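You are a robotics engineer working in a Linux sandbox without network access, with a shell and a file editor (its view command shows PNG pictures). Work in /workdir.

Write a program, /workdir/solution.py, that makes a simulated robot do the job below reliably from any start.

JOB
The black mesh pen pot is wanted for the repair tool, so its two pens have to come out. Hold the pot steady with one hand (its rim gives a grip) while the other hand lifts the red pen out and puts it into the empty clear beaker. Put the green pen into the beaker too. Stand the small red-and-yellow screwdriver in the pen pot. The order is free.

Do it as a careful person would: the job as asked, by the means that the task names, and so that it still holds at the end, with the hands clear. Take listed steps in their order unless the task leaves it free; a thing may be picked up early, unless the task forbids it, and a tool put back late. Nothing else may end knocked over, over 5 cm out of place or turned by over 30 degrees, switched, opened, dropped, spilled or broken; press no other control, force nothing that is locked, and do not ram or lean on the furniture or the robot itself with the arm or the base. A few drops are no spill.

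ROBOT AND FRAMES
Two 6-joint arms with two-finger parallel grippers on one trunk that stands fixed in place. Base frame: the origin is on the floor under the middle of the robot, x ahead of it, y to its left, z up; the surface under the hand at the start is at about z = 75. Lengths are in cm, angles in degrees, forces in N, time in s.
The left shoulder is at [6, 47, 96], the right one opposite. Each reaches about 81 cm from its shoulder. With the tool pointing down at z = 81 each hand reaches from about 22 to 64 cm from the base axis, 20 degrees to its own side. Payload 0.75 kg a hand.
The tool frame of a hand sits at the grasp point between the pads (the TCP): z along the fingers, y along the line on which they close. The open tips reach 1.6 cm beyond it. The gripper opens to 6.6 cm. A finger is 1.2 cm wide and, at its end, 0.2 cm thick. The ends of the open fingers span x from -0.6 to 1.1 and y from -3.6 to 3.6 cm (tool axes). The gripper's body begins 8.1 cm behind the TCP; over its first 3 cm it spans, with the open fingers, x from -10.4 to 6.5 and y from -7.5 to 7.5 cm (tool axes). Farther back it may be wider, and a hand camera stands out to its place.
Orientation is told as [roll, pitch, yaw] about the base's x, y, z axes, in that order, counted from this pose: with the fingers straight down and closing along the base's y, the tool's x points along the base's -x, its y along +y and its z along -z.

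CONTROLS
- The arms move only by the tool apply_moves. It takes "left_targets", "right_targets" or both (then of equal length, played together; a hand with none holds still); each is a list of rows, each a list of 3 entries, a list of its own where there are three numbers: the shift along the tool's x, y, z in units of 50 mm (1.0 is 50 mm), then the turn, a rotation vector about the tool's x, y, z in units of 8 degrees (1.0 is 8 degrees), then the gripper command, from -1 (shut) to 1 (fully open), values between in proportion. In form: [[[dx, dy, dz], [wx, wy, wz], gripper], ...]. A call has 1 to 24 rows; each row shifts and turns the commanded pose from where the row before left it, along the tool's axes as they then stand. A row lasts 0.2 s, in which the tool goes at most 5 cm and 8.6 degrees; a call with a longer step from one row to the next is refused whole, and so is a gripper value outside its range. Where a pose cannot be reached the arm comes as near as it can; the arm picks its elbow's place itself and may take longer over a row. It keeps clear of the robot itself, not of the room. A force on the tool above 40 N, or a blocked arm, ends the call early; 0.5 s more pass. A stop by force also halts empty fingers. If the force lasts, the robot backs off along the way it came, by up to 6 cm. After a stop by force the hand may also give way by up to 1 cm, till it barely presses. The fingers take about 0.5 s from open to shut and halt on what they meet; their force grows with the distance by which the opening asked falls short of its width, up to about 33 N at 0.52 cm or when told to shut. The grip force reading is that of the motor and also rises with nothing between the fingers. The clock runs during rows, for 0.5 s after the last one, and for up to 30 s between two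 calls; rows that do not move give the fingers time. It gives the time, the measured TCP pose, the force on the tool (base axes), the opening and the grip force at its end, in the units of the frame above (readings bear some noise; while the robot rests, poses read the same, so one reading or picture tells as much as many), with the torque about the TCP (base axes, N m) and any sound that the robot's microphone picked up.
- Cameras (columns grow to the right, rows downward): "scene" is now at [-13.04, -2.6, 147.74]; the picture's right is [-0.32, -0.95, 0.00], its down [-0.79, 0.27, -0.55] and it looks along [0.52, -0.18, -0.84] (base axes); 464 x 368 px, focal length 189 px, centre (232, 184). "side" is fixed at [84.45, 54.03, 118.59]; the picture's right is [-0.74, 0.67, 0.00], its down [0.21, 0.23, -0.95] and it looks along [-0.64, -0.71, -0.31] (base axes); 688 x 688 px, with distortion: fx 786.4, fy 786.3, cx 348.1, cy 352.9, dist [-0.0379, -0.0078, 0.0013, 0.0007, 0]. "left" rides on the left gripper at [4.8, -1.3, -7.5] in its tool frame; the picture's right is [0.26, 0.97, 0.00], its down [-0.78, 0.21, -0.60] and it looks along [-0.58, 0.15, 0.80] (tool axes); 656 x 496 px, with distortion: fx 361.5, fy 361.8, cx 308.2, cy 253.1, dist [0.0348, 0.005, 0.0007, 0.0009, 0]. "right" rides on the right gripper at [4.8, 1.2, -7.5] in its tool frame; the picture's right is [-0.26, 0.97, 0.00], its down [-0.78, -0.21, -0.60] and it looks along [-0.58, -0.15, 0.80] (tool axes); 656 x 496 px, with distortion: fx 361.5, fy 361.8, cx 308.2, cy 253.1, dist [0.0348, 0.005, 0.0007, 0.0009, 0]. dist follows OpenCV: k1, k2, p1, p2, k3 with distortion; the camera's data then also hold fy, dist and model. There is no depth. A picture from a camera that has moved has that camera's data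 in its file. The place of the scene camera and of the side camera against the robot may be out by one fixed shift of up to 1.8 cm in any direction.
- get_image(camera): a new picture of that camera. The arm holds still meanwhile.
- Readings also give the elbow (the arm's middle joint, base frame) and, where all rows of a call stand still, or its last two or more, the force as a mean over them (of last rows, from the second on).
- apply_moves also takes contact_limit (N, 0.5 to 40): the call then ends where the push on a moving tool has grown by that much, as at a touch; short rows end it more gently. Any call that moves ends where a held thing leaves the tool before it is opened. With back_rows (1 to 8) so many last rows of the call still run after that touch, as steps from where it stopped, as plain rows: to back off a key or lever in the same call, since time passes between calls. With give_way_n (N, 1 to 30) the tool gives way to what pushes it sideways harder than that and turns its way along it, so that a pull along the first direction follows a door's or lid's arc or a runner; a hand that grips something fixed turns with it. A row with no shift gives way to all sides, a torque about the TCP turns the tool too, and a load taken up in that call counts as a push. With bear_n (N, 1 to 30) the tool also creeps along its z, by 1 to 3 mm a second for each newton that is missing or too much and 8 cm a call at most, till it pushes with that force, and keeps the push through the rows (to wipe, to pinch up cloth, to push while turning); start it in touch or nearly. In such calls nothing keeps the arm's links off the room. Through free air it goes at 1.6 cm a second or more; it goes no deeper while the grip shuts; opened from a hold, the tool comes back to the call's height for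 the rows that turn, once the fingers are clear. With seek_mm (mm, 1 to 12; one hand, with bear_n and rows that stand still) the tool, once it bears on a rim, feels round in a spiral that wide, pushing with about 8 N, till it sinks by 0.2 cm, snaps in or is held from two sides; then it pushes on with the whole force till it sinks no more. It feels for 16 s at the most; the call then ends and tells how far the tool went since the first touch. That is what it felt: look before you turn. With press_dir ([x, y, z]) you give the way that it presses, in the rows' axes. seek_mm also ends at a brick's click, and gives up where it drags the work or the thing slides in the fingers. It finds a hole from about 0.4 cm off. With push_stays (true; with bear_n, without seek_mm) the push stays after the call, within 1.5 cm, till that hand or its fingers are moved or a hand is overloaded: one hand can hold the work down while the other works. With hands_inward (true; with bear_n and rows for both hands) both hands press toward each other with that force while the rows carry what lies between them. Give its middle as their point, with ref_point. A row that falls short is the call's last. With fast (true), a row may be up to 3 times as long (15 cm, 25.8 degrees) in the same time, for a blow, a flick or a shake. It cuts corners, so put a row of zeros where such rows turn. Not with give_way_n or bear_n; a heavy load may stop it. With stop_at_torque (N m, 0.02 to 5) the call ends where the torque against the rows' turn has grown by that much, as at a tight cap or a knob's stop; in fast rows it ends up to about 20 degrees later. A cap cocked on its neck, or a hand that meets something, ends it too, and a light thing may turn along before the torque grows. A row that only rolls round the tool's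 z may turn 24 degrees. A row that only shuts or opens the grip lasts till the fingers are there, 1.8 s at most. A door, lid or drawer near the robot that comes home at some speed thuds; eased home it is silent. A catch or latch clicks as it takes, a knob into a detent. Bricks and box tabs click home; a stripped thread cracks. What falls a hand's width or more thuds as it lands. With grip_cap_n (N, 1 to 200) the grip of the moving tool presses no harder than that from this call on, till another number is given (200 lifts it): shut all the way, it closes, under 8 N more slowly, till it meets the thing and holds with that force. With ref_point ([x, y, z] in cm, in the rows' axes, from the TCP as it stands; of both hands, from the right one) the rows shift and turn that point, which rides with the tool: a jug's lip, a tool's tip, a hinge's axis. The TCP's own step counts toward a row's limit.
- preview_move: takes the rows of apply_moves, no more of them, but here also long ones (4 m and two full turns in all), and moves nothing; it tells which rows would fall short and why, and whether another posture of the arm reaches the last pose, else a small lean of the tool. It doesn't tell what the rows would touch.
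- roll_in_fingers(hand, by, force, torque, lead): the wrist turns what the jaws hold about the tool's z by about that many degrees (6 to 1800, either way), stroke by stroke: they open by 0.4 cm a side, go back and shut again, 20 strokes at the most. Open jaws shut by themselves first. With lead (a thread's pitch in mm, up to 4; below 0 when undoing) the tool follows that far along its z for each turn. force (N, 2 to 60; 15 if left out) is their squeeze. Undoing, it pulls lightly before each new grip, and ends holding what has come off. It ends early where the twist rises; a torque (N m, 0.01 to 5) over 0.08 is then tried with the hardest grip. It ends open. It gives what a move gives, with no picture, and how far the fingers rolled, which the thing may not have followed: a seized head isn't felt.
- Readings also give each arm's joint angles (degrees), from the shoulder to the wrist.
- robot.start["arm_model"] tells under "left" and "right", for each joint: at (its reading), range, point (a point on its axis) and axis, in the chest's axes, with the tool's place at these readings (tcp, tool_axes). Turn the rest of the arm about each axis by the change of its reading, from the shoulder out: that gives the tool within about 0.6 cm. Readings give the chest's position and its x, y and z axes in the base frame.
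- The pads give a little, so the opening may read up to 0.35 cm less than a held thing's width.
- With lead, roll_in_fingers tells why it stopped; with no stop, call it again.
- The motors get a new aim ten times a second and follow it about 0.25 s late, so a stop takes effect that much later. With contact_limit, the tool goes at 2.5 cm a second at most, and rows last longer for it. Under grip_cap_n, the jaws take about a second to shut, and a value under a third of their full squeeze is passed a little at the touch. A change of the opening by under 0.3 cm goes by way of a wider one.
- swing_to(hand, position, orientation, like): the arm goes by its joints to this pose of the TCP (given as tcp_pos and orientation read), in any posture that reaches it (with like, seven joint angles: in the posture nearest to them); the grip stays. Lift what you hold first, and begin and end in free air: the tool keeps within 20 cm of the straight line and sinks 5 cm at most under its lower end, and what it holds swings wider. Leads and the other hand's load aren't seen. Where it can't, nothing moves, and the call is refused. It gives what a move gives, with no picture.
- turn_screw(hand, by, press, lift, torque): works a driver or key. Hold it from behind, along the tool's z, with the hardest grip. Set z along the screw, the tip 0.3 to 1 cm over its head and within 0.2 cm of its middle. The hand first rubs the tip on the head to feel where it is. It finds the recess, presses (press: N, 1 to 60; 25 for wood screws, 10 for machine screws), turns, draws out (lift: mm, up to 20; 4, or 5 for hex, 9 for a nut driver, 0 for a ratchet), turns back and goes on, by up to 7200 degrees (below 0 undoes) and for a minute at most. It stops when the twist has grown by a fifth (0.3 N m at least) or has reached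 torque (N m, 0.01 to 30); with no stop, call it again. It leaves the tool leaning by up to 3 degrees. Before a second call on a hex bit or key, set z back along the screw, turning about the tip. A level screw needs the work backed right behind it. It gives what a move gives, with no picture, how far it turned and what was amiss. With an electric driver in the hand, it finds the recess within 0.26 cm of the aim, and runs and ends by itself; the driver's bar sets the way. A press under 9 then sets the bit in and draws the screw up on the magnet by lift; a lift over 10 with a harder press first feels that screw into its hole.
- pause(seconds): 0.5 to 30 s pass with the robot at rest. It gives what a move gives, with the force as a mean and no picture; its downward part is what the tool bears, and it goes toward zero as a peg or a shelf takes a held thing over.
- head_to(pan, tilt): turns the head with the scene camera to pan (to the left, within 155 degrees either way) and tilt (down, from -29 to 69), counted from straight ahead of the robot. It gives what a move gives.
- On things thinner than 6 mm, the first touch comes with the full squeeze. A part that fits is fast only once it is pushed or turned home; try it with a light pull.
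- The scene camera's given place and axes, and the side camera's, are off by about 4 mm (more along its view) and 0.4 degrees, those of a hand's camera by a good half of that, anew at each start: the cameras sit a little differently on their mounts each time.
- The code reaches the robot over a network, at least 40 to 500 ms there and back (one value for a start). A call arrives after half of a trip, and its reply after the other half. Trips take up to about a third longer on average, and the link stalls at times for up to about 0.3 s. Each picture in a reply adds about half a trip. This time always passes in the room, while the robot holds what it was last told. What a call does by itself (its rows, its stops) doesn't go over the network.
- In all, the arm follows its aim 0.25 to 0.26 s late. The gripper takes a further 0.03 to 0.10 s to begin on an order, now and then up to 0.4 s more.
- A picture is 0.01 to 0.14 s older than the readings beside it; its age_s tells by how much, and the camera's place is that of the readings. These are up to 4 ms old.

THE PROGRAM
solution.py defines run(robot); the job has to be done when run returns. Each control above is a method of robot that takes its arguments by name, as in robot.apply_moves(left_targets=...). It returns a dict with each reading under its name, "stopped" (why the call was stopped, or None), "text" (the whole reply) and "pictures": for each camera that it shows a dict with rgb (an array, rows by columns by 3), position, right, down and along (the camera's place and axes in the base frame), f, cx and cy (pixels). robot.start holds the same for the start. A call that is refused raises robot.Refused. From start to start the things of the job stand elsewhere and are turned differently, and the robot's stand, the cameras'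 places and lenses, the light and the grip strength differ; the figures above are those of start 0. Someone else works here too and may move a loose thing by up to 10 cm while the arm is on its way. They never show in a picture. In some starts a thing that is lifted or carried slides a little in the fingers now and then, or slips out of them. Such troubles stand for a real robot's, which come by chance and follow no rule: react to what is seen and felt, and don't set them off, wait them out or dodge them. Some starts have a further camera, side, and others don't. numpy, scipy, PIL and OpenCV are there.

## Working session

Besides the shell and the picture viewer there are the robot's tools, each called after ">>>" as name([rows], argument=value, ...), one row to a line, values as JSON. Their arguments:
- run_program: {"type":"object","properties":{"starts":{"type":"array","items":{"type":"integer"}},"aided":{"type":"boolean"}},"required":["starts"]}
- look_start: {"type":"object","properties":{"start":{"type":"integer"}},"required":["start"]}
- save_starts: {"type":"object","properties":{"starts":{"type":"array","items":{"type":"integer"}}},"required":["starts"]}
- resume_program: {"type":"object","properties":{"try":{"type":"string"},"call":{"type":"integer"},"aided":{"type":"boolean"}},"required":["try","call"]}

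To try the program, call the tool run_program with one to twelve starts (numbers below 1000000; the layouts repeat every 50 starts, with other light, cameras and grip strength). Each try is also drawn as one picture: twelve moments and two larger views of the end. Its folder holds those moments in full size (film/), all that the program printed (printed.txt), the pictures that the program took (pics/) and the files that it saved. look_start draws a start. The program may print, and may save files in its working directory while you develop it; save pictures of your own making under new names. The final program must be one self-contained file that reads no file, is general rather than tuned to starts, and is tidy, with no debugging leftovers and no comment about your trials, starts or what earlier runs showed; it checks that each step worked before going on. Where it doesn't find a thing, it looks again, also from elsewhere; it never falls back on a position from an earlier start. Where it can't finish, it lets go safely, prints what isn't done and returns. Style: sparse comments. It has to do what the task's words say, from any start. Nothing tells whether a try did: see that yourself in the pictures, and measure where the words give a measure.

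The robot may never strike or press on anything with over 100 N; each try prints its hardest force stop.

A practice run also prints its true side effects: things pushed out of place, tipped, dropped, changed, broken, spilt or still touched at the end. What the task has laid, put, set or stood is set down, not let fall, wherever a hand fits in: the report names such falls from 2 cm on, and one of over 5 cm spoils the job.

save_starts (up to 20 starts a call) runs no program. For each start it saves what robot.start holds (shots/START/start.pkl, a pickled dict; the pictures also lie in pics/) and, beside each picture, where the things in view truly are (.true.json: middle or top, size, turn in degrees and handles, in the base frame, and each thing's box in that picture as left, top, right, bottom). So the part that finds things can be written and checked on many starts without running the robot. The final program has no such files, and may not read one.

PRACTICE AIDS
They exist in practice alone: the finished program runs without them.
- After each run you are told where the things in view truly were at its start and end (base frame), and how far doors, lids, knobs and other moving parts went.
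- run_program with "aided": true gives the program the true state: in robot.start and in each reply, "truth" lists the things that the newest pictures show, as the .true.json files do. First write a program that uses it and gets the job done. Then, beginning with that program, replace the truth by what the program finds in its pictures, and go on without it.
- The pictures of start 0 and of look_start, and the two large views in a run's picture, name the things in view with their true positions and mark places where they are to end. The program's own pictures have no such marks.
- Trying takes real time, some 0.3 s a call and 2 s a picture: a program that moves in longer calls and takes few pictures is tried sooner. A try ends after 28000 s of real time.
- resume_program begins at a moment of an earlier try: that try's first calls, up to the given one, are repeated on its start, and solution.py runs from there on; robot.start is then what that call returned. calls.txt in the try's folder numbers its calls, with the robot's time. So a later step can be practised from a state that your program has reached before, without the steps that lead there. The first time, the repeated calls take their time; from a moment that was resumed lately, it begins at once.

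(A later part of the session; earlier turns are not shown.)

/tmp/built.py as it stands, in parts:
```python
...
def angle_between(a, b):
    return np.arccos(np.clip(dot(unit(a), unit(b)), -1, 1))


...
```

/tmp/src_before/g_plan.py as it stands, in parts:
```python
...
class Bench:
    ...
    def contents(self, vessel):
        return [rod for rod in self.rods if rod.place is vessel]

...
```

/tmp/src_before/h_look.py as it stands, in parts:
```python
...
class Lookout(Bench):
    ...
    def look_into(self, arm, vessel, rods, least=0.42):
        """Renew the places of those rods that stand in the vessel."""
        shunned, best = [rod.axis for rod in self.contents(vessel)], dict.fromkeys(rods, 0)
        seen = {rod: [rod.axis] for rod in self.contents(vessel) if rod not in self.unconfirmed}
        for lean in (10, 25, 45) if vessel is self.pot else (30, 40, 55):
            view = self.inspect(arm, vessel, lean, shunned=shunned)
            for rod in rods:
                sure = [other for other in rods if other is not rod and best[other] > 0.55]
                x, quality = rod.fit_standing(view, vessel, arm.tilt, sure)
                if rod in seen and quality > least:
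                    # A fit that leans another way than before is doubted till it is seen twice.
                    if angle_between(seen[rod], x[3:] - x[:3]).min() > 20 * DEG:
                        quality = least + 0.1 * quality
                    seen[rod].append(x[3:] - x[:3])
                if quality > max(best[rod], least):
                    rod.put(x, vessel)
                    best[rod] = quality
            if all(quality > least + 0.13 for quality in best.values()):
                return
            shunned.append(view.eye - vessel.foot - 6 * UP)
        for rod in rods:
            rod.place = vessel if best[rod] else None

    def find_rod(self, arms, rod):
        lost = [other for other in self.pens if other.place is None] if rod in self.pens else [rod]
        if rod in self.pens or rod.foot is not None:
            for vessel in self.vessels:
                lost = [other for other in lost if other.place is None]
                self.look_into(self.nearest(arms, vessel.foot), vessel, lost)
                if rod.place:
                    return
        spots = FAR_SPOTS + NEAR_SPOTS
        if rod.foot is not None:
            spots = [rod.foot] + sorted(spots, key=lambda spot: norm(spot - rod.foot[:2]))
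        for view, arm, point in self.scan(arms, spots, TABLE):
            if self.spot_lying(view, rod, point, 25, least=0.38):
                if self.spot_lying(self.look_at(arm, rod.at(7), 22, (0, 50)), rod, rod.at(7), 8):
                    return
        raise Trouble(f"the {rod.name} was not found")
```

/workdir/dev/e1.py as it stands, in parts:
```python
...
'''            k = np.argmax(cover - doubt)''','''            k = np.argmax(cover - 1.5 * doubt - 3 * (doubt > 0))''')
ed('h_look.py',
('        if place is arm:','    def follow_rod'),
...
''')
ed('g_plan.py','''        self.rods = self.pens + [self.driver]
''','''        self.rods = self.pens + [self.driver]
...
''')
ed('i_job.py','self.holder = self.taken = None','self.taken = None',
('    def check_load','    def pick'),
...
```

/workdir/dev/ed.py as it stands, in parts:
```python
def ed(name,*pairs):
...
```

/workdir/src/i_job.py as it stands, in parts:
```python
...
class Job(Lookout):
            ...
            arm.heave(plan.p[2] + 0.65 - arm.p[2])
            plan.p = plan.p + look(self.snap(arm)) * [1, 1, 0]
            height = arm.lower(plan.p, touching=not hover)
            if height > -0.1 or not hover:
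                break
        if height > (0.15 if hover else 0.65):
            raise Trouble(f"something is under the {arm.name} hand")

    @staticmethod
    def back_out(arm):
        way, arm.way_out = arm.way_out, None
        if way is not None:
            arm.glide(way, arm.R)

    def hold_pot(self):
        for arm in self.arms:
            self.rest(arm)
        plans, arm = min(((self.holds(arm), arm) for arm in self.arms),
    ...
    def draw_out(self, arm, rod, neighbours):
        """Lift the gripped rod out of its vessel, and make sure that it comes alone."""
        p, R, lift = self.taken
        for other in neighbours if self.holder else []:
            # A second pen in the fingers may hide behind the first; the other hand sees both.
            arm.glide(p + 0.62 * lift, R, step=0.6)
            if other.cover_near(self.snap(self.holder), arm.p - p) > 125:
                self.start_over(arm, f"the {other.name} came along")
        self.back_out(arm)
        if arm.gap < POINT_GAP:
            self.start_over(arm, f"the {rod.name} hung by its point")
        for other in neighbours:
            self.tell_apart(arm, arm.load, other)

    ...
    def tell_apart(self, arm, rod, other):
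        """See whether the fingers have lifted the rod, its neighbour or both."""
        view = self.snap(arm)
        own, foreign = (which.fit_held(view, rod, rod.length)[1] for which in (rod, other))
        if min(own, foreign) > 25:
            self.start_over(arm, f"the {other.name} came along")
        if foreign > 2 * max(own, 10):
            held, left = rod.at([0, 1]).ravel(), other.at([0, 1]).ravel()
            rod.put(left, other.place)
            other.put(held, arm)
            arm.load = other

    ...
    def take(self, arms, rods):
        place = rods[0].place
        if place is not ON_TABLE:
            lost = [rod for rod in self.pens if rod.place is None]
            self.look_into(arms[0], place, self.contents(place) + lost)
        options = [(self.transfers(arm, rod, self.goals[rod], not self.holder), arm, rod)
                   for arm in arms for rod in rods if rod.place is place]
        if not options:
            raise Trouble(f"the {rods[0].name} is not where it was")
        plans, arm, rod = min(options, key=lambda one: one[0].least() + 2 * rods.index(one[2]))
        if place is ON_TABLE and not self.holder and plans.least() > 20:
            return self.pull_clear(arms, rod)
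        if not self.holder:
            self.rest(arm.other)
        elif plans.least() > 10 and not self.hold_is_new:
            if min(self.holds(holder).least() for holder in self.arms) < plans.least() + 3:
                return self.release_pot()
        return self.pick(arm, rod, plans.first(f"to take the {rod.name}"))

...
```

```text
truly, at the end (base frame, cm): pen pot middle [25.0, -8.3, 79.9], turned -48.0 degrees; pen middle [30.8, 8.7, 81.5], turned -76.0 degrees; beaker top [30.4, 9.6, 75.4], turned 48.0 degrees; pen middle [29.8, 7.7, 82.1], turned -51.0 degrees; red screwdriver middle [25.5, -7.5, 80.1], turned 158.0 degrees; pen pot top [25.0, -8.3, 75.4], turned -48.0 degrees; cordless soldering iron middle [47.8, 41.7, 76.2], turned -90.0 degrees; soldering tray middle [51.5, 41.0, 75.7], turned -90.0 degrees; tweezer leg middle [47.8, -21.1, 75.5], turned to -0.0 degrees (shut 0.0, open 4.0); pair of tweezers middle [48.2, -19.9, 75.5], turned -134.0 degrees; green circuit board middle [54.2, 36.0, 75.6], turned -90.0 degrees; swivel cap middle [22.7, -6.4, 85.2], turned to 1.2 degrees (shut 0.0, open 360.0); inner frame middle [54.3, -19.3, 75.7], turned -123.0 degrees; lab beaker middle [30.3, 9.5, 79.7], turned 48.0 degrees; red circuit board middle [46.5, -57.0, 75.3], turned -90.0 degrees
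truly, parts that move: thumb stick turns from 0 (shut) to 20 (open) degrees: -0 at the start, -0 to -0 on the way, -0 at the end; ribbon cable turns from 0 (shut) to 50 (open) degrees: 0.1 at the start, 0.1 to 0.1 on the way, 0.1 at the end; tweezer leg turns from 0 (shut) to 4 (open) degrees: -0 at the start, -0 to -0 on the way, -0 at the end; thumb stick turns from 0 (shut) to 20 (open) degrees: -0 at the start, -0 to -0 on the way, -0 at the end; ribbon loop turns from 0 (shut) to 50 (open) degrees: -0 at the start, -0 to -0 on the way, -0 at the end; flex contact pad turns from 0 (shut) to 50 (open) degrees: 1.5 at the start, 1.5 to 1.5 on the way, 1.5 at the end; iron's power key slides from 0 (shut) to 2 (open) mm: -0 at the start, -0 to -0 on the way, -0 at the end; swivel cap turns from 0 (shut) to 360 (open) degrees: -0 at the start, -0 to 1.5 on the way, 1.2 at the end
48 near g lifted 0
163 Done: both pens are in the beaker and the screwdriver stands in the pen pot.

start 425: the program ran to its end; ended at 343 s after 166 calls; force stops 0; side effects: none; picture: runs/071_start425/film.png
truly, at the start (base frame, cm): pen pot middle [24.3, -14.2, 79.9], turned 46.0 degrees; pen middle [25.4, -14.3, 81.4], turned 46.0 degrees; beaker top [27.4, 16.2, 75.4], turned 164.0 degrees; pen middle [24.1, -13.0, 81.4], turned 43.0 degrees; red screwdriver middle [53.1, -12.2, 75.7], turned -151.0 degrees; pen pot top [24.3, -14.2, 75.4], turned 46.0 degrees; thumb stick middle [42.6, -2.0, 78.2], turned to -0.0 degrees (shut 0.0, open 20.0); ribbon cable middle [45.4, -4.3, 77.7], turned to 0.1 degrees (shut 0.0, open 50.0); thumb stick middle [48.7, 1.1, 78.3], turned to -0.0 degrees (shut 0.0, open 20.0); ribbon loop middle [47.1, -5.3, 78.1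], turned to -0.0 degrees (shut 0.0, open 50.0); worn battery pack middle [41.8, -4.4, 75.3], turned -34.0 degrees; opened gamepad middle [46.6, -1.7, 76.6], turned -90.0 degrees; lab beaker middle [27.6, 16.1, 79.7], turned 164.0 degrees; flex contact pad middle [49.6, -7.7, 78.3], turned to 1.5 degrees (shut 0.0, open 50.0); flex tail middle [52.3, -2.4, 78.4], turned to -0.0 degrees (shut 0.0, open 50.0); key board middle [50.6, -4.1, 77.2], turned -90.0 degrees
truly, at the end (base frame, cm): pen pot middle [24.3, -13.7, 79.9], turned 49.0 degrees; pen middle [26.9, 14.1, 82.2], turned -61.0 degrees; beaker top [27.4, 16.2, 75.4], turned 164.0 degrees; pen middle [27.9, 15.3, 81.5], turned -82.0 degrees; red screwdriver middle [24.7, -14.2, 79.9], turned 139.0 degrees; pen pot top [24.3, -13.7, 75.4], turned 49.0 degrees; cordless soldering iron middle [42.8, 41.7, 76.2], turned -90.0 degrees; soldering tray middle [46.5, 41.0, 75.7], turned -90.0 degrees; green circuit board middle [49.2, 36.0, 75.6], turned -90.0 degrees; swivel cap middle [22.2, -12.0, 84.7], turned to -0.1 degrees (shut 0.0, open 360.0); tweezer leg middle [42.8, -21.1, 75.5], turned to -0.0 degrees (shut 0.0, open 4.0); pair of tweezers middle [43.2, -19.9, 75.5], turned -134.0 degrees; lab beaker middle [27.6, 16.1, 79.7], turned 164.0 degrees; inner frame middle [49.3, -19.3, 75.7], turned -123.0 degrees; test key middle [58.7, -47.4, 76.8], slid to -0.0 (shut 0.0, open 0.2); red circuit board middle [41.5, -57.0, 75.3], turned -90.0 degrees
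truly, parts that move: thumb stick turns from 0 (shut) to 20 (open) degrees: -0 at the start, -0 to -0 on the way, -0 at the end; ribbon cable turns from 0 (shut) to 50 (open) degrees: 0.1 at the start, 0.1 to 0.1 on the way, 0.1 at the end; thumb stick turns from 0 (shut) to 20 (open) degrees: -0 at the start, -0 to -0 on the way, -0 at the end; ribbon loop turns from 0 (shut) to 50 (open) degrees: -0 at the start, -0 to -0 on the way, -0 at the end; flex contact pad turns from 0 (shut) to 50 (open) degrees: 1.5 at the start, 1.5 to 1.5 on the way, 1.5 at the end; flex tail turns from 0 (shut) to 50 (open) degrees: -0 at the start, -0 to -0 on the way, -0 at the end; tweezer leg turns from 0 (shut) to 4 (open) degrees: -0 at the start, -0 to -0 on the way, -0 at the end; test key slides from 0 (shut) to 2 (open) mm: -0 at the start, -0 to -0 on the way, -0 at the end
47 near r lifted 20
145 Setback: the pen pot is not under the hand.
166 Done: both pens are in the beaker and the screwdriver stands in the pen pot.

start 426: the program ran to its end; ended at 345 s after 160 calls; force stops 0; side effects: none; picture: runs/071_start426/film.png
truly, at the start (base frame, cm): pen pot middle [32.1, -13.9, 79.9], turned 97.0 degrees; pen middle [32.9, -13.1, 81.4], turned 97.0 degrees; pen middle [31.0, -13.3, 81.4], turned 94.0 degrees; red screwdriver middle [53.1, -12.2, 75.7], turned -151.0 degrees; pen pot top [32.1, -13.9, 75.4], turned 97.0 degrees; thumb stick middle [42.6, -2.0, 78.2], turned to -0.0 degrees (shut 0.0, open 20.0); lab beaker middle [33.8, 19.8, 79.7], turned 120.0 degrees; pair of tweezers middle [43.2, -19.9, 75.5], turned -134.0 degrees; tweezer leg middle [42.8, -21.1, 75.5], turned to -0.0 degrees (shut 0.0, open 4.0); ribbon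 cable middle [45.4, -4.3, 77.7], turned to 0.1 degrees (shut 0.0, open 50.0); thumb stick middle [48.7, 1.1, 78.3], turned to -0.0 degrees (shut 0.0, open 20.0); worn battery pack middle [41.8, -4.4, 75.3], turned -34.0 degrees; swivel cap middle [47.9, -15.1, 75.8], turned to -0.0 degrees (shut 0.0, open 360.0); inner frame middle [49.3, -19.3, 75.7], turned -123.0 degrees; ribbon loop middle [47.1, -5.3, 78.1], turned to -0.0 degrees (shut 0.0, open 50.0); opened gamepad middle [46.6, -1.6, 76.6], turned -90.0 degrees
truly, at the end (base frame, cm): pen pot middle [31.5, -13.9, 79.9], turned 100.0 degrees; pen middle [35.4, 19.6, 82.0], turned -16.0 degrees; pen middle [33.3, 17.8, 82.5], turned -97.0 degrees; red screwdriver middle [30.8, -13.4, 80.3], turned 165.0 degrees; swivel cap middle [28.2, -12.8, 85.6], turned to 0.6 degrees (shut 0.0, open 360.0); lab beaker middle [33.8, 19.8, 79.7], turned 119.0 degrees; cordless soldering iron middle [42.8, 41.7, 76.2], turned -90.0 degrees; soldering tray middle [46.5, 41.0, 75.7], turned -90.0 degrees; green circuit board middle [49.2, 36.0, 75.6], turned -90.0 degrees; tweezer leg middle [42.8, -21.1, 75.5], turned to -0.0 degrees (shut 0.0, open 4.0); pair of tweezers middle [43.2, -19.9, 75.5], turned -134.0 degrees; inner frame middle [49.3, -19.3, 75.7], turned -123.0 degrees; test key middle [58.7, -47.4, 76.8], slid to -0.0 (shut 0.0, open 0.2); red circuit board middle [41.5, -57.0, 75.3], turned -90.0 degrees; blue circuit board middle [58.5, 39.0, 75.3], turned -90.0 degrees; solder reel middle [57.9, 47.2, 76.2], turned -130.0 degrees
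truly, parts that move: thumb stick turns from 0 (shut) to 20 (open) degrees: -0 at the start, -0 to -0 on the way, -0 at the end; tweezer leg turns from 0 (shut) to 4 (open) degrees: -0 at the start, -0 to -0 on the way, -0 at the end; ribbon cable turns from 0 (shut) to 50 (open) degrees: 0.1 at the start, 0.1 to 0.1 on the way, 0.1 at the end; thumb stick turns from 0 (shut) to 20 (open) degrees: -0 at the start, -0 to -0 on the way, -0 at the end; swivel cap turns from 0 (shut) to 360 (open) degrees: -0 at the start, -0 to 1 on the way, 0.6 at the end; ribbon loop turns from 0 (shut) to 50 (open) degrees: -0 at the start, -0 to -0 on the way, -0 at the end; flex contact pad turns from 0 (shut) to 50 (open) degrees: 1.5 at the start, 1.5 to 1.5 on the way, 1.5 at the end; flex tail turns from 0 (shut) to 50 (open) degrees: -0 at the start, -0 to -0 on the way, -0 at the end
45 near r lifted 6
160 Done: both pens are in the beaker and the screwdriver stands in the pen pot.

start 428: the program ran to its end; ended at 640 s after 264 calls; force stops 0; side effects: none; picture: runs/071_start428/film.png
truly, at the start (base frame, cm): pen pot middle [36.5, -15.5, 79.9], turned -112.0 degrees; pen middle [35.4, -15.9, 81.4], turned -112.0 degrees; beaker top [26.4, 18.4, 75.4], turned 174.0 degrees; pen middle [37.2, -16.5, 81.4], turned -116.0 degrees; red screwdriver middle [58.1, -12.2, 75.7], turned -151.0 degrees; pen pot top [36.5, -15.5, 75.4], turned -112.0 degrees; lab beaker middle [26.6, 18.4, 79.7], turned 174.0 degrees; thumb stick middle [47.6, -2.0, 78.2], turned to -0.0 degrees (shut 0.0, open 20.0); ribbon cable middle [50.4, -4.3, 77.7], turned to 0.1 degrees (shut 0.0, open 50.0); thumb stick middle [53.7, 1.1, 78.3], turned to -0.0 degrees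 (shut 0.0, open 20.0); worn battery pack middle [46.8, -4.4, 75.3], turned -34.0 degrees; opened gamepad middle [51.6, -1.6, 76.6], turned -90.0 degrees; ribbon loop middle [52.1, -5.3, 78.1], turned to -0.0 degrees (shut 0.0, open 50.0); pair of tweezers middle [48.2, -19.9, 75.5], turned -134.0 degrees; tweezer leg middle [47.8, -21.1, 75.5], turned to -0.0 degrees (shut 0.0, open 4.0); flex contact pad middle [54.6, -7.6, 78.3], turned to 1.5 degrees (shut 0.0, open 50.0)
truly, at the end (base frame, cm): pen pot middle [36.5, -15.2, 79.9], turned -112.0 degrees; pen middle [24.6, 18.3, 82.2], turned -179.0 degrees; beaker top [26.4, 18.4, 75.4], turned 174.0 degrees; pen middle [26.5, 17.5, 81.6], turned -113.0 degrees; red screwdriver middle [36.0, -15.3, 79.8], turned 15.0 degrees; pen pot top [36.5, -15.2, 75.4], turned -112.0 degrees; swivel cap middle [39.2, -14.4, 84.7], turned to 0.2 degrees (shut 0.0, open 360.0); cordless soldering iron middle [47.8, 41.7, 76.2], turned -90.0 degrees; lab beaker middle [26.6, 18.4, 79.7], turned 174.0 degrees; tweezer leg middle [47.8, -21.1, 75.5], turned to -0.0 degrees (shut 0.0, open 4.0); pair of tweezers middle [48.2, -19.9, 75.5], turned -134.0 degrees; soldering tray middle [51.5, 41.0, 75.7], turned -90.0 degrees; green circuit board middle [54.2, 36.0, 75.6], turned -90.0 degrees; inner frame middle [54.3, -19.3, 75.7], turned -123.0 degrees; red circuit board middle [46.5, -57.0, 75.3], turned -90.0 degrees
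truly, parts that move: thumb stick turns from 0 (shut) to 20 (open) degrees: -0 at the start, -0 to -0 on the way, -0 at the end; ribbon cable turns from 0 (shut) to 50 (open) degrees: 0.1 at the start, 0.1 to 0.1 on the way, 0.1 at the end; thumb stick turns from 0 (shut) to 20 (open) degrees: -0 at the start, -0 to -0 on the way, -0 at the end; ribbon loop turns from 0 (shut) to 50 (open) degrees: -0 at the start, -0 to -0 on the way, -0 at the end; tweezer leg turns from 0 (shut) to 4 (open) degrees: -0 at the start, -0 to -0 on the way, -0 at the end; flex contact pad turns from 0 (shut) to 50 (open) degrees: 1.5 at the start, 1.5 to 1.5 on the way, 1.5 at the end; flex tail turns from 0 (shut) to 50 (open) degrees: -0 at the start, -0 to -0 on the way, -0 at the end; swivel cap turns from 0 (shut) to 360 (open) degrees: -0 at the start, -0.1 to 0.7 on the way, 0.2 at the end
52 near g lifted 20
69 Setback: the green pen came along.
115 near g lifted 27
264 Done: both pens are in the beaker and the screwdriver stands in the pen pot.

start 429: the program ran to its end; ended at 421 s after 191 calls; force stops 0; side effects: none; picture: runs/071_start429/film.png
truly, at the start (base frame, cm): pen pot middle [25.5, -6.2, 79.9], turned -7.0 degrees; pen middle [26.1, -7.1, 81.4], turned -6.0 degrees; beaker top [38.2, -5.4, 75.4], turned 85.0 degrees; pen middle [26.3, -5.3, 81.4], turned -10.0 degrees; red screwdriver middle [58.1, -17.2, 75.7], turned -151.0 degrees; pen pot top [25.5, -6.2, 75.4], turned -7.0 degrees; lab beaker middle [38.2, -5.6, 79.7], turned 85.0 degrees; thumb stick middle [47.6, -7.0, 78.2], turned to -0.0 degrees (shut 0.0, open 20.0); pair of tweezers middle [48.2, -24.9, 75.5], turned -134.0 degrees; tweezer leg middle [47.8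, -26.1, 75.5], turned to -0.0 degrees (shut 0.0, open 4.0); ribbon cable middle [50.4, -9.3, 77.7], turned to 0.1 degrees (shut 0.0, open 50.0); thumb stick middle [53.7, -3.9, 78.3], turned to -0.0 degrees (shut 0.0, open 20.0); worn battery pack middle [46.8, -9.4, 75.3], turned -34.0 degrees; opened gamepad middle [51.6, -6.6, 76.6], turned -90.0 degrees; swivel cap middle [52.9, -20.1, 75.8], turned to -0.0 degrees (shut 0.0, open 360.0); ribbon loop middle [52.1, -10.3, 78.1], turned to -0.0 degrees (shut 0.0, open 50.0)
truly, at the end (base frame, cm): pen pot middle [25.8, -6.5, 79.9], turned -13.0 degrees; pen middle [39.2, -5.7, 81.5], turned -47.0 degrees; beaker top [38.2, -5.4, 75.4], turned 85.0 degrees; pen middle [36.4, -3.9, 82.4], turned 111.0 degrees; red screwdriver middle [25.6, -6.4, 80.1], turned 84.0 degrees; pen pot top [25.8, -6.5, 75.4], turned -13.0 degrees; cordless soldering iron middle [47.8, 36.7, 76.2], turned -90.0 degrees; pair of tweezers middle [48.2, -24.9, 75.5], turned -134.0 degrees; tweezer leg middle [47.8, -26.1, 75.5], turned to -0.0 degrees (shut 0.0, open 4.0); soldering tray middle [51.5, 36.0, 75.7], turned -90.0 degrees; green circuit board middle [54.2, 31.0, 75.6], turned -90.0 degrees; inner frame middle [54.3, -24.3, 75.7], turned -123.0 degrees; swivel cap middle [26.0, -3.5, 85.2], turned to 0.2 degrees (shut 0.0, open 360.0); flex contact pad middle [54.6, -12.6, 78.3], turned to 1.5 degrees (shut 0.0, open 50.0); lab beaker middle [38.2, -5.6, 79.7], turned 85.0 degrees; ribbon loop middle [52.1, -10.3, 78.1], turned to -0.0 degrees (shut 0.0, open 50.0)
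truly, parts that move: thumb stick turns from 0 (shut) to 20 (open) degrees: -0 at the start, -0 to -0 on the way, -0 at the end; tweezer leg turns from 0 (shut) to 4 (open) degrees: -0 at the start, -0 to -0 on the way, -0 at the end; ribbon cable turns from 0 (shut) to 50 (open) degrees: 0.1 at the start, 0.1 to 0.1 on the way, 0.1 at the end; thumb stick turns from 0 (shut) to 20 (open) degrees: -0 at the start, -0 to -0 on the way, -0 at the end; swivel cap turns from 0 (shut) to 360 (open) degrees: -0 at the start, -1.1 to 0.2 on the way, 0.2 at the end; ribbon loop turns from 0 (shut) to 50 (open) degrees: -0 at the start, -0 to -0 on the way, -0 at the end; iron's power key slides from 0 (shut) to 2 (open) mm: -0 at the start, -0 to -0 on the way, -0 at the end; kitchen scale tare button slides from 0 (shut) to 2 (open) mm: -0 at the start, -0 to -0 on the way, -0 at the end
48 near g lifted 30
84 Setback: the right arm stopped: stopped in row 14 (right hand): the held thing left the tool; the commanded po
85 Setback: the green pen is not in the fingers.
191 Done: both pens are in the beaker and the screwdriver stands in the pen pot.

start 430: the program ran to its end; ended at 473 s after 203 calls; force stops 0; side effects: none; picture: runs/071_start430/film.png
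truly, at the start (base frame, cm): pen pot middle [26.4, -4.4, 79.9], turned -124.0 degrees; pen middle [25.3, -4.6, 81.4], turned -123.0 degrees; beaker top [26.3, 7.4, 75.4], turned -53.0 degrees; pen middle [26.8, -5.5, 81.4], turned -127.0 degrees; red screwdriver middle [53.1, -17.2, 75.7], turned -151.0 degrees; pen pot top [26.4, -4.4, 75.4], turned -124.0 degrees; lab beaker middle [26.2, 7.5, 79.7], turned -53.0 degrees; thumb stick middle [42.6, -7.0, 78.2], turned to -0.0 degrees (shut 0.0, open 20.0); ribbon cable middle [45.4, -9.3, 77.7], turned to 0.1 degrees (shut 0.0, open 50.0); ribbon loop middle [47.1, -10.3, 78.1], turned to -0.0 degrees (shut 0.0, open 50.0); worn battery pack middle [41.8, -9.4, 75.3], turned -34.0 degrees; flex contact pad middle [49.6, -12.7, 78.3], turned to 1.5 degrees (shut 0.0, open 50.0); pair of tweezers middle [43.2, -24.9, 75.5], turned -134.0 degrees; tweezer leg middle [42.8, -26.1, 75.5], turned to -0.0 degrees (shut 0.0, open 4.0); swivel cap middle [47.9, -20.1, 75.8], turned to -0.0 degrees (shut 0.0, open 360.0); thumb stick middle [48.7, -3.9, 78.3], turned to -0.0 degrees (shut 0.0, open 20.0)
truly, at the end (base frame, cm): pen pot middle [26.2, -4.6, 79.9], turned -130.0 degrees; pen middle [25.3, 7.5, 81.6], turned -144.0 degrees; beaker top [26.3, 7.4, 75.4], turned -53.0 degrees; pen middle [25.4, 6.0, 82.1], turned -160.0 degrees; red screwdriver middle [26.1, -5.5, 79.9], turned 130.0 degrees; pen pot top [26.2, -4.6, 75.4], turned -130.0 degrees; cordless soldering iron middle [42.8, 36.7, 76.2], turned -90.0 degrees; tweezer leg middle [42.8, -26.1, 75.5], turned to -0.0 degrees (shut 0.0, open 4.0); soldering tray middle [46.5, 36.0, 75.7], turned -90.0 degrees; pair of tweezers middle [43.2, -24.9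, 75.5], turned -134.0 degrees; green circuit board middle [49.2, 31.0, 75.6], turned -90.0 degrees; inner frame middle [49.3, -24.3, 75.7], turned -123.0 degrees; solder reel middle [57.9, 42.2, 76.2], turned -130.0 degrees; flex contact pad middle [49.6, -12.7, 78.3], turned to 1.5 degrees (shut 0.0, open 50.0); blue circuit board middle [58.5, 34.0, 75.3], turned -90.0 degrees; ribbon loop middle [47.1, -10.3, 78.1], turned to -0.0 degrees (shut 0.0, open 50.0)
truly, parts that move: thumb stick turns from 0 (shut) to 20 (open) degrees: -0 at the start, -0 to -0 on the way, -0 at the end; ribbon cable turns from 0 (shut) to 50 (open) degrees: 0.1 at the start, 0.1 to 0.1 on the way, 0.1 at the end; ribbon loop turns from 0 (shut) to 50 (open) degrees: -0 at the start, -0 to -0 on the way, -0 at the end; flex contact pad turns from 0 (shut) to 50 (open) degrees: 1.5 at the start, 1.5 to 1.5 on the way, 1.5 at the end; tweezer leg turns from 0 (shut) to 4 (open) degrees: -0 at the start, -0 to -0 on the way, -0 at the end; swivel cap turns from 0 (shut) to 360 (open) degrees: -0 at the start, -0 to 0.8 on the way, 0.8 at the end; thumb stick turns from 0 (shut) to 20 (open) degrees: -0 at the start, -0 to -0 on the way, -0 at the end; iron's power key slides from 0 (shut) to 2 (open) mm: -0 at the start, -0 to -0 on the way, -0 at the end
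203 Done: both pens are in the beaker and the screwdriver stands in the pen pot.

start 432: the program ran to its end; ended at 338 s after 154 calls; force stops 0; side effects: none; picture: runs/071_start432/film.png
truly, at the start (base frame, cm): pen pot middle [31.7, 5.1, 79.9], turned -12.0 degrees; pen middle [32.3, 4.1, 81.4], turned -11.0 degrees; beaker top [33.1, 29.7, 75.4], turned 65.0 degrees; pen middle [32.6, 5.9, 81.4], turned -15.0 degrees; red screwdriver middle [53.1, -7.2, 75.7], turned -151.0 degrees; pen pot top [31.7, 5.1, 75.4], turned -12.0 degrees; thumb stick middle [42.6, 3.0, 78.2], turned to -0.0 degrees (shut 0.0, open 20.0); ribbon cable middle [45.4, 0.7, 77.7], turned to 0.1 degrees (shut 0.0, open 50.0); ribbon loop middle [47.1, -0.3, 78.1], turned to -0.0 degrees (shut 0.0, open 50.0); pair of tweezers middle [43.2, -14.9, 75.5], turned -134.0 degrees; tweezer leg middle [42.8, -16.1, 75.5], turned to -0.0 degrees (shut 0.0, open 4.0); flex contact pad middle [49.6, -2.7, 78.3], turned to 1.5 degrees (shut 0.0, open 50.0); worn battery pack middle [41.8, 0.6, 75.3], turned -34.0 degrees; swivel cap middle [47.9, -10.1, 75.8], turned to -0.0 degrees (shut 0.0, open 360.0); inner frame middle [49.3, -14.3, 75.7], turned -123.0 degrees; key board middle [50.6, 0.9, 77.2], turned -90.0 degrees
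truly, at the end (base frame, cm): pen pot middle [31.8, 5.2, 79.9], turned -9.0 degrees; pen middle [33.0, 30.7, 81.6], turned 142.0 degrees; beaker top [33.1, 29.7, 75.4], turned 65.0 degrees; pen middle [32.3, 28.8, 81.4], turned -108.0 degrees; red screwdriver middle [31.4, 5.8, 80.2], turned 108.0 degrees; pen pot top [31.8, 5.2, 75.4], turned -9.0 degrees; lab beaker middle [33.0, 29.5, 79.7], turned 65.0 degrees; iron's power key middle [42.8, 46.6, 77.2], slid to -0.0 (shut 0.0, open 0.2); swivel cap middle [30.6, 8.3, 85.5], turned to 1.3 degrees (shut 0.0, open 360.0); cordless soldering iron middle [42.8, 46.7, 76.2], turned -90.0 degrees; green circuit board middle [49.2, 41.0, 75.6], turned -90.0 degrees; soldering tray middle [46.5, 46.0, 75.7], turned -90.0 degrees; red circuit board middle [41.5, -52.0, 75.3], turned -90.0 degrees; test key middle [58.7, -42.4, 76.8], slid to -0.0 (shut 0.0, open 0.2); tweezer leg middle [42.8, -16.1, 75.5], turned to -0.0 degrees (shut 0.0, open 4.0); pair of tweezers middle [43.2, -14.9, 75.5], turned -134.0 degrees
truly, parts that move: thumb stick turns from 0 (shut) to 20 (open) degrees: -0 at the start, -0 to -0 on the way, -0 at the end; ribbon cable turns from 0 (shut) to 50 (open) degrees: 0.1 at the start, 0.1 to 0.1 on the way, 0.1 at the end; ribbon loop turns from 0 (shut) to 50 (open) degrees: -0 at the start, -0 to -0 on the way, -0 at the end; tweezer leg turns from 0 (shut) to 4 (open) degrees: -0 at the start, -0 to -0 on the way, -0 at the end; flex contact pad turns from 0 (shut) to 50 (open) degrees: 1.5 at the start, 1.5 to 1.5 on the way, 1.5 at the end; swivel cap turns from 0 (shut) to 360 (open) degrees: -0 at the start, -0 to 1.3 on the way, 1.3 at the end; test key slides from 0 (shut) to 2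 (open) mm: -0 at the start, -0 to -0 on the way, -0 at the end; thumb stick turns from 0 (shut) to 20 (open) degrees: -0 at the start, -0 to -0 on the way, -0 at the end
42 near r lifted 32
154 Done: both pens are in the beaker and the screwdriver stands in the pen pot.

start 433: the program ran to its end; ended at 366 s after 169 calls; force stops 0; side effects: none; picture: runs/071_start433/film.png
truly, at the start (base frame, cm): pen pot middle [32.1, -7.3, 79.9], turned -112.0 degrees; pen middle [31.0, -7.7, 81.4], turned -111.0 degrees; beaker top [32.6, 12.1, 75.4], turned 149.0 degrees; pen middle [32.8, -8.3, 81.4], turned -115.0 degrees; red screwdriver middle [63.1, -12.2, 75.7], turned -151.0 degrees; pen pot top [32.1, -7.3, 75.4], turned -112.0 degrees; lab beaker middle [32.8, 12.0, 79.7], turned 149.0 degrees; thumb stick middle [52.6, -2.0, 78.2], turned to -0.0 degrees (shut 0.0, open 20.0); worn battery pack middle [51.8, -4.4, 75.3], turned -34.0 degrees; ribbon cable middle [55.4, -4.3, 77.7], turned to 0.1 degrees (shut 0.0, open 50.0); thumb stick middle [58.7, 1.1, 78.3], turned to -0.0 degrees (shut 0.0, open 20.0); opened gamepad middle [56.6, -1.6, 76.6], turned -90.0 degrees; ribbon loop middle [57.1, -5.3, 78.1], turned to -0.0 degrees (shut 0.0, open 50.0); flex contact pad middle [59.6, -7.6, 78.3], turned to 1.5 degrees (shut 0.0, open 50.0); flex tail middle [62.3, -2.4, 78.4], turned to -0.0 degrees (shut 0.0, open 50.0); key board middle [60.6, -4.1, 77.2], turned -90.0 degrees
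truly, at the end (base frame, cm): pen pot middle [32.0, -7.4, 79.9], turned -110.0 degrees; pen middle [31.4, 11.6, 81.7], turned -146.0 degrees; beaker top [32.7, 12.1, 75.4], turned 148.0 degrees; pen middle [31.8, 10.4, 82.1], turned -154.0 degrees; red screwdriver middle [32.2, -8.0, 79.8], turned 99.0 degrees; pen pot top [32.0, -7.4, 75.4], turned -110.0 degrees; cordless soldering iron middle [52.8, 41.7, 76.2], turned -90.0 degrees; lab beaker middle [32.9, 12.0, 79.7], turned 148.0 degrees; swivel cap middle [31.7, -4.7, 84.7], turned to -0.5 degrees (shut 0.0, open 360.0); pair of tweezers middle [53.2, -19.9, 75.5], turned -134.0 degrees; tweezer leg middle [52.8, -21.1, 75.5], turned to -0.0 degrees (shut 0.0, open 4.0); soldering tray middle [56.5, 41.0, 75.7], turned -90.0 degrees; green circuit board middle [59.2, 36.0, 75.6], turned -90.0 degrees
truly, parts that move: thumb stick turns from 0 (shut) to 20 (open) degrees: -0 at the start, -0 to -0 on the way, -0 at the end; ribbon cable turns from 0 (shut) to 50 (open) degrees: 0.1 at the start, 0.1 to 0.1 on the way, 0.1 at the end; thumb stick turns from 0 (shut) to 20 (open) degrees: -0 at the start, -0 to -0 on the way, -0 at the end; ribbon loop turns from 0 (shut) to 50 (open) degrees: -0 at the start, -0 to -0 on the way, -0 at the end; flex contact pad turns from 0 (shut) to 50 (open) degrees: 1.5 at the start, 1.5 to 1.5 on the way, 1.5 at the end; flex tail turns from 0 (shut) to 50 (open) degrees: -0 at the start, -0 to -0 on the way, -0 at the end; tweezer leg turns from 0 (shut) to 4 (open) degrees: -0 at the start, -0 to -0 on the way, -0 at the end; thumb stick turns from 0 (shut) to 20 (open) degrees: -0 at the start, -0 to -0 on the way, -0 at the end
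49 near g lifted 102
169 Done: both pens are in the beaker and the screwdriver stands in the pen pot.

start 435: the program ran to its end; ended at 416 s after 166 calls; force stops 0; side effects: none; picture: runs/071_start435/film.png
truly, at the start (base frame, cm): pen pot middle [27.6, -9.8, 79.9], turned -132.0 degrees; pen middle [26.5, -9.8, 81.4], turned -132.0 degrees; beaker top [33.7, 6.5, 75.4], turned 91.0 degrees; pen middle [27.9, -11.0, 81.4], turned -135.0 degrees; red screwdriver middle [53.1, -12.2, 75.7], turned -151.0 degrees; pen pot top [27.6, -9.8, 75.4], turned -132.0 degrees; lab beaker middle [33.7, 6.3, 79.7], turned 91.0 degrees; thumb stick middle [42.6, -2.0, 78.2], turned to -0.0 degrees (shut 0.0, open 20.0); thumb stick middle [48.7, 1.1, 78.3], turned to -0.0 degrees (shut 0.0, open 20.0); ribbon cable middle [45.4, -4.3, 77.7], turned to 0.1 degrees (shut 0.0, open 50.0); ribbon loop middle [47.1, -5.3, 78.1], turned to -0.0 degrees (shut 0.0, open 50.0); opened gamepad middle [46.6, -1.7, 76.6], turned -90.0 degrees; worn battery pack middle [41.8, -4.4, 75.3], turned -34.0 degrees; flex tail middle [52.3, -2.4, 78.4], turned to -0.0 degrees (shut 0.0, open 50.0); flex contact pad middle [49.6, -7.7, 78.3], turned to 1.5 degrees (shut 0.0, open 50.0); key board middle [50.6, -4.1, 77.2], turned -90.0 degrees
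truly, at the end (base frame, cm): pen pot middle [27.8, -10.0, 79.9], turned -131.0 degrees; pen middle [34.5, 7.5, 81.7], turned -8.0 degrees; beaker top [33.7, 6.5, 75.4], turned 91.0 degrees; pen middle [34.0, 5.6, 81.5], turned -95.0 degrees; red screwdriver middle [28.1, -10.5, 79.9], turned 132.0 degrees; pen pot top [27.8, -10.0, 75.4], turned -131.0 degrees; cordless soldering iron middle [42.8, 41.7, 76.2], turned -90.0 degrees; soldering tray middle [46.5, 41.0, 75.7], turned -90.0 degrees; green circuit board middle [49.2, 36.0, 75.6], turned -90.0 degrees; tweezer leg middle [42.8, -21.1, 75.5], turned to -0.0 degrees (shut 0.0, open 4.0); pair of tweezers middle [43.2, -19.9, 75.5], turned -134.0 degrees; swivel cap middle [25.9, -8.0, 84.7], turned to -0.9 degrees (shut 0.0, open 360.0); inner frame middle [49.3, -19.3, 75.7], turned -123.0 degrees; test key middle [58.7, -47.4, 76.8], slid to -0.0 (shut 0.0, open 0.2); red circuit board middle [41.5, -57.0, 75.3], turned -90.0 degrees; blue circuit board middle [58.5, 39.0, 75.3], turned -90.0 degrees
truly, parts that move: thumb stick turns from 0 (shut) to 20 (open) degrees: -0 at the start, -0 to -0 on the way, -0 at the end; thumb stick turns from 0 (shut) to 20 (open) degrees: -0 at the start, -0 to -0 on the way, -0 at the end; ribbon cable turns from 0 (shut) to 50 (open) degrees: 0.1 at the start, 0.1 to 0.1 on the way, 0.1 at the end; ribbon loop turns from 0 (shut) to 50 (open) degrees: -0 at the start, -0 to -0 on the way, -0 at the end; flex tail turns from 0 (shut) to 50 (open) degrees: -0 at the start, -0 to -0 on the way, -0 at the end; flex contact pad turns from 0 (shut) to 50 (open) degrees: 1.5 at the start, 1.5 to 1.5 on the way, 1.5 at the end; tweezer leg turns from 0 (shut) to 4 (open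) degrees: -0 at the start, -0 to -0 on the way, -0 at the end; swivel cap turns from 0 (shut) to 360 (open) degrees: -0 at the start, -0.9 to -0 on the way, -0.9 at the end
43 near r lifted 34
166 Done: both pens are in the beaker and the screwdriver stands in the pen pot.
```

```bash
cd /workdir; for s in 430 428; do echo == $s; grep -E "^[0-9]+ (find|hold|release|pick|stand|put_back|PRINT|look_into)|grip|pen q" runs/071_start$s/trace.txt | grep -v track | cut -c1-90 | sed 's/  */ /g' | head -75 | paste -sd'|' ; done
```

```text
== 430
2 find_vessel pen pot|10 find_vessel beaker|15 find_rod red pen|16 look_into right pen pot |18 red pen q 0.76 [27.22 -1.7 76.5 ] [-0.28 -0.45 0.85]|18 green pen q 0.78 [29. -2.79 76.45] [-0.31 -0.42 0.85]|18 hold_pot|32 grip left 0 gap 0.56 11.9|32 look_into right pen pot |35 red pen q 0.38 [26.97 -2.56 75.74] [-0.28 -0.41 0.87]|35 green pen q 0.38 [28.58 -3.97 75.71] [-0.35 -0.34 0.87]|37 red pen q 0.32 [26.87 -2.32 75.25] [-0.26 -0.48 0.84]|37 green pen q 0.54 [28.54 -4.62 75.03] [-0.36 -0.3 0.88]|39 red pen q 0.37 [27.83 -2.88 75.15] [-0.33 -0.44 0.83]|39 green pen q 0.01 [24.95 -2.42 75.19] [-0.15 -0.44 0.88]|39 pick right green pen cost 1.6 s 12.0 pivot 18|55 grip right 0 gap 0.87 23.2|56 stand right|76 grip right 1.9 gap 1.88 0.1|77 release_pot|78 grip left 2.6 gap 2.55 0.1|81 look_into left beaker |83 green pen q 0.03 [23.85 5.79 75.63] [ 0.05 -0. 1. ]|85 green pen q 0.02 [24.7 6.6 75.79] [-0. -0.07 1. ]|90 green pen q 0.0 [28.18 5.66 75.66] [-0.4 0.06 0.91]|90 find_rod red pen|91 look_into right pen pot |93 red pen q 0.0 [27.81 -4.2 76.29] [0.13 0.01 0.99]|93 green pen q 0.58 [29.03 -4.21 76.35] [-0.47 -0.24 0.85]|95 red pen q 0.02 [23.9 -4.54 76.28] [-0. -0.16 0.99]|95 green pen q 0.66 [29.25 -4.1 76.41] [-0.45 -0.25 0.86]|97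 red pen q 0.04 [28.58 -3.27 75.53] [-0.01 -0.31 0.95]|97 green pen q 0.75 [29.28 -4.89 75.54] [-0.48 -0.24 0.84]|98 look_into left beaker |100 red pen q 0.82 [26.78 9.24 75.97] [-0.31 -0.28 0.91]|100 hold_pot|114 grip left 0 gap 0.9 11.9|114 look_into right pen pot |116 green pen q 0.61 [28.99 -4.48 76.32] [-0.52 -0.13 0.84]|116 pick right green pen cost 2.0 s 12.2 pivot 9|133 grip right 0 gap 0.78 23.2|134 stand right|135 release_pot|136 grip left 2.6 gap 2.6 0.1|137 stand right|155 grip right 1.9 gap 1.88 0.1|157 look_into left beaker |159 green pen q 0.84 [27.48 6.76 75.89] [-0.32 -0.13 0.94]|159 find_rod screwdriver|164 pick right screwdriver cost 4.7 s 9.5 pivot -68|180 grip right 0 gap 1.23 3.1|181 grip right 0 gap 1.15 22.8|183 stand right|199 grip right 2.64 gap 2.63 0.0|200 look_into right pen pot |202 release_pot|202 put_back left|202 put_back right|203 PRINT Done: both pens are in the beaker and the screwdriver stands in the pen pot.
== 428
0 find_vessel pen pot|8 find_vessel beaker|13 find_rod red pen|14 look_into right pen pot |16 red pen q 0.67 [ 36.52 -12.84 75.2 ] [-0.18 -0.49 0.85]|16 green pen q 0.71 [ 38.5 -13.53 75.2 ] [-0.22 -0.48 0.85]|16 hold_pot|29 grip right 0 gap 0.62 11.4|29 look_into left pen pot |32 red pen q 0.61 [ 37.16 -12.33 75.16] [-0.17 -0.49 0.85]|32 green pen q 0.29 [ 39.14 -13.27 75.17] [-0.27 -0.44 0.86]|34 red pen q 0.51 [ 37.17 -12.36 75.44] [-0.14 -0.51 0.85]|34 green pen q 0.74 [ 39.34 -13.77 75.38] [-0.29 -0.4 0.87]|34 pick left red pen cost 18.4 s 12.1 pivot -80|42 grip left 1.6 gap 1.61 0.2|50 grip left 0 gap 0.78 28.0|52 PRINT near g lifted 20|69 grip left 1.9 gap 1.89 0.0|69 PRINT Setback: the green pen came along.|70 look_into left pen pot |76 green pen q 0.08 [ 38.84 -15.78 75.72] [-0.36 -0.2 0.91]|76 red pen q 0.59 [ 37.37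 -12.61 75.57] [-0.19 -0.47 0.86]|78 green pen q 0.65 [ 39.22 -13.28 75.54] [-0.27 -0.44 0.86]|78 red pen q 0.62 [ 37.96 -12.18 75.73] [-0.24 -0.51 0.83]|78 release_pot|79 grip right 2.6 gap 2.6 0.1|80 hold_pot|96 grip right 0 gap 0.55 11.2|96 look_into left pen pot |100 red pen q 0.66 [ 37.7 -12.29 75.32] [-0.17 -0.49 0.85]|100 green pen q 0.04 [ 35.23 -17.6 75.39] [0.12 0.52 0.85]|102 red pen q 0.67 [ 38.25 -12.3 75.98] [-0.21 -0.51 0.84]|102 green pen q 0.69 [ 39.49 -12.95 75.91] [-0.22 -0.47 0.85]|102 pick left red pen cost 15.9 s 12.0 pivot -77|106 grip left 1.6 gap 1.59 0.0|113 grip left 0 gap 0.78 28.0|115 PRINT near g lifted 27|117 stand left|134 grip left 1.9 gap 1.89 0.1|135 look_into left beaker |137 red pen q 0.78 [26.01 19.11 74.84] [-0.26 -0.01 0.97]|137 look_into left pen pot |142 green pen q 0.02 [ 36.61 -12.4 75.8 ] [ 0.04 -0.5 0.87]|144 green pen q 0.67 [ 39.46 -13.07 76.02] [-0.22 -0.45 0.87]|144 release_pot|145 grip right 2.6 gap 2.58 0.1|146 hold_pot|163 grip left 0 gap 0.62 23.0|163 look_into right pen pot |165 green pen q 0.7 [ 37.99 -12.62 75.27] [-0.16 -0.5 0.85]|165 pick right green pen cost 2.3 s 12.1 pivot 15|177 grip right 0 gap 0.78 27.5|178 stand right|179 release_pot|180 grip left 2.6 gap 2.62 0.0|181 stand right|201 grip right 1.9 gap 1.89 0.1|203 look_into left beaker |205 green pen q 0.67 [26.95 21.21 75.32] [-0.18 -0.45 0.87]|205 find_rod screwdriver|210 pick right screwdriver cost 4.2 s 9.5 pivot -67|239 grip right 0 gap 1.22 4.3|240 grip right 0 gap 1.1 28.1|242 stand right|259 grip right 2.64 gap 2.62 0.1|260 look_into right pen pot |262 release_pot|262 put_back left|262 put_back right|264 PRINT Done: both pens are in the beaker and the screwdriver stands in the pen pot.
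```

```bash
cd /workdir/dev; python - <<'E'
from ed import ed
ed('h_look.py','''                if rod in seen and quality > least:
                    # A fit that leans another way than before is doubted till it is seen twice.
                    if angle_between(seen[rod], x[3:] - x[:3]).min() > 20 * DEG:
                        quality = least + 0.1 * quality
                    seen[rod].append(x[3:] - x[:3])
''','''                if rod in seen and quality > 0.25:
                    # A faint fit that leans as before, or a clear one that does not, barely counts.
                    as_before = angle_between(seen[rod], x[3:] - x[:3]).min() < 20 * DEG
                    if as_before != (quality > least):
                        quality = least + 0.1 * quality
                    seen[rod].append(x[3:] - x[:3])
''')
ed('g_plan.py','''    @staticmethod
    def padded(''','''    def lost_pens(self):
        return [rod for rod in self.pens if rod.place is None]

    @staticmethod
    def padded(''')
ed('h_look.py','''        lost = [other for other in self.pens if other.place is None] if rod in self.pens else [rod]''','''        lost = self.lost_pens() if rod in self.pens else [rod]''')
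ed('i_job.py','''        for other in neighbours:
            self.tell_apart''','''        for other in neighbours + self.lost_pens():
            self.tell_apart''','''            held, left = rod.at([0, 1]).ravel(), other.at([0, 1]).ravel()
            rod.put(left, other.place)
''','''            held = rod.at([0, 1]).ravel()
            rod.foot, rod.axis, rod.place = other.foot, other.axis, other.place
''','''            lost = [rod for rod in self.pens if rod.place is None]
            self.look_into(arms[0], place, self.contents(place) + lost)''','''            self.look_into(arms[0], place, self.contents(place) + self.lost_pens())''')
E
cd ..; grep -hE "(red|green) pen q" runs/0{44,66,68,71}*/trace.txt | grep -v track | awk '{q=$5; b=int(q*20)/20; h[b]++} END{for(k in h) print k,h[k]}' | sort -n | paste -sd' '; grep -E "held|near" runs/071_start428/trace.txt | head -8
```

```text
0 31 0.05 8 0.1 3 0.15 1 0.2 4 0.25 7 0.3 6 0.35 12 0.4 6 0.45 9 0.5 10 0.55 14 0.6 21 0.65 33 0.7 50 0.75 87 0.8 66 0.85 24 0.9 18 0.95 2
52 PRINT near g lifted 20
54     held red pen cover 32 s 12.2 pv -82
54     held green pen cover 31 s 12.2 pv -87
115 PRINT near g lifted 27
117     held red pen cover 33 s 12.3 pv -80
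117     held green pen cover 20 s 12.4 pv -79
118     held red pen cover 32 s 12.4 pv -78
123     held red pen cover 38 s 12.4 pv -78grep: runs/044*/trace.txt: No such file or directory
```

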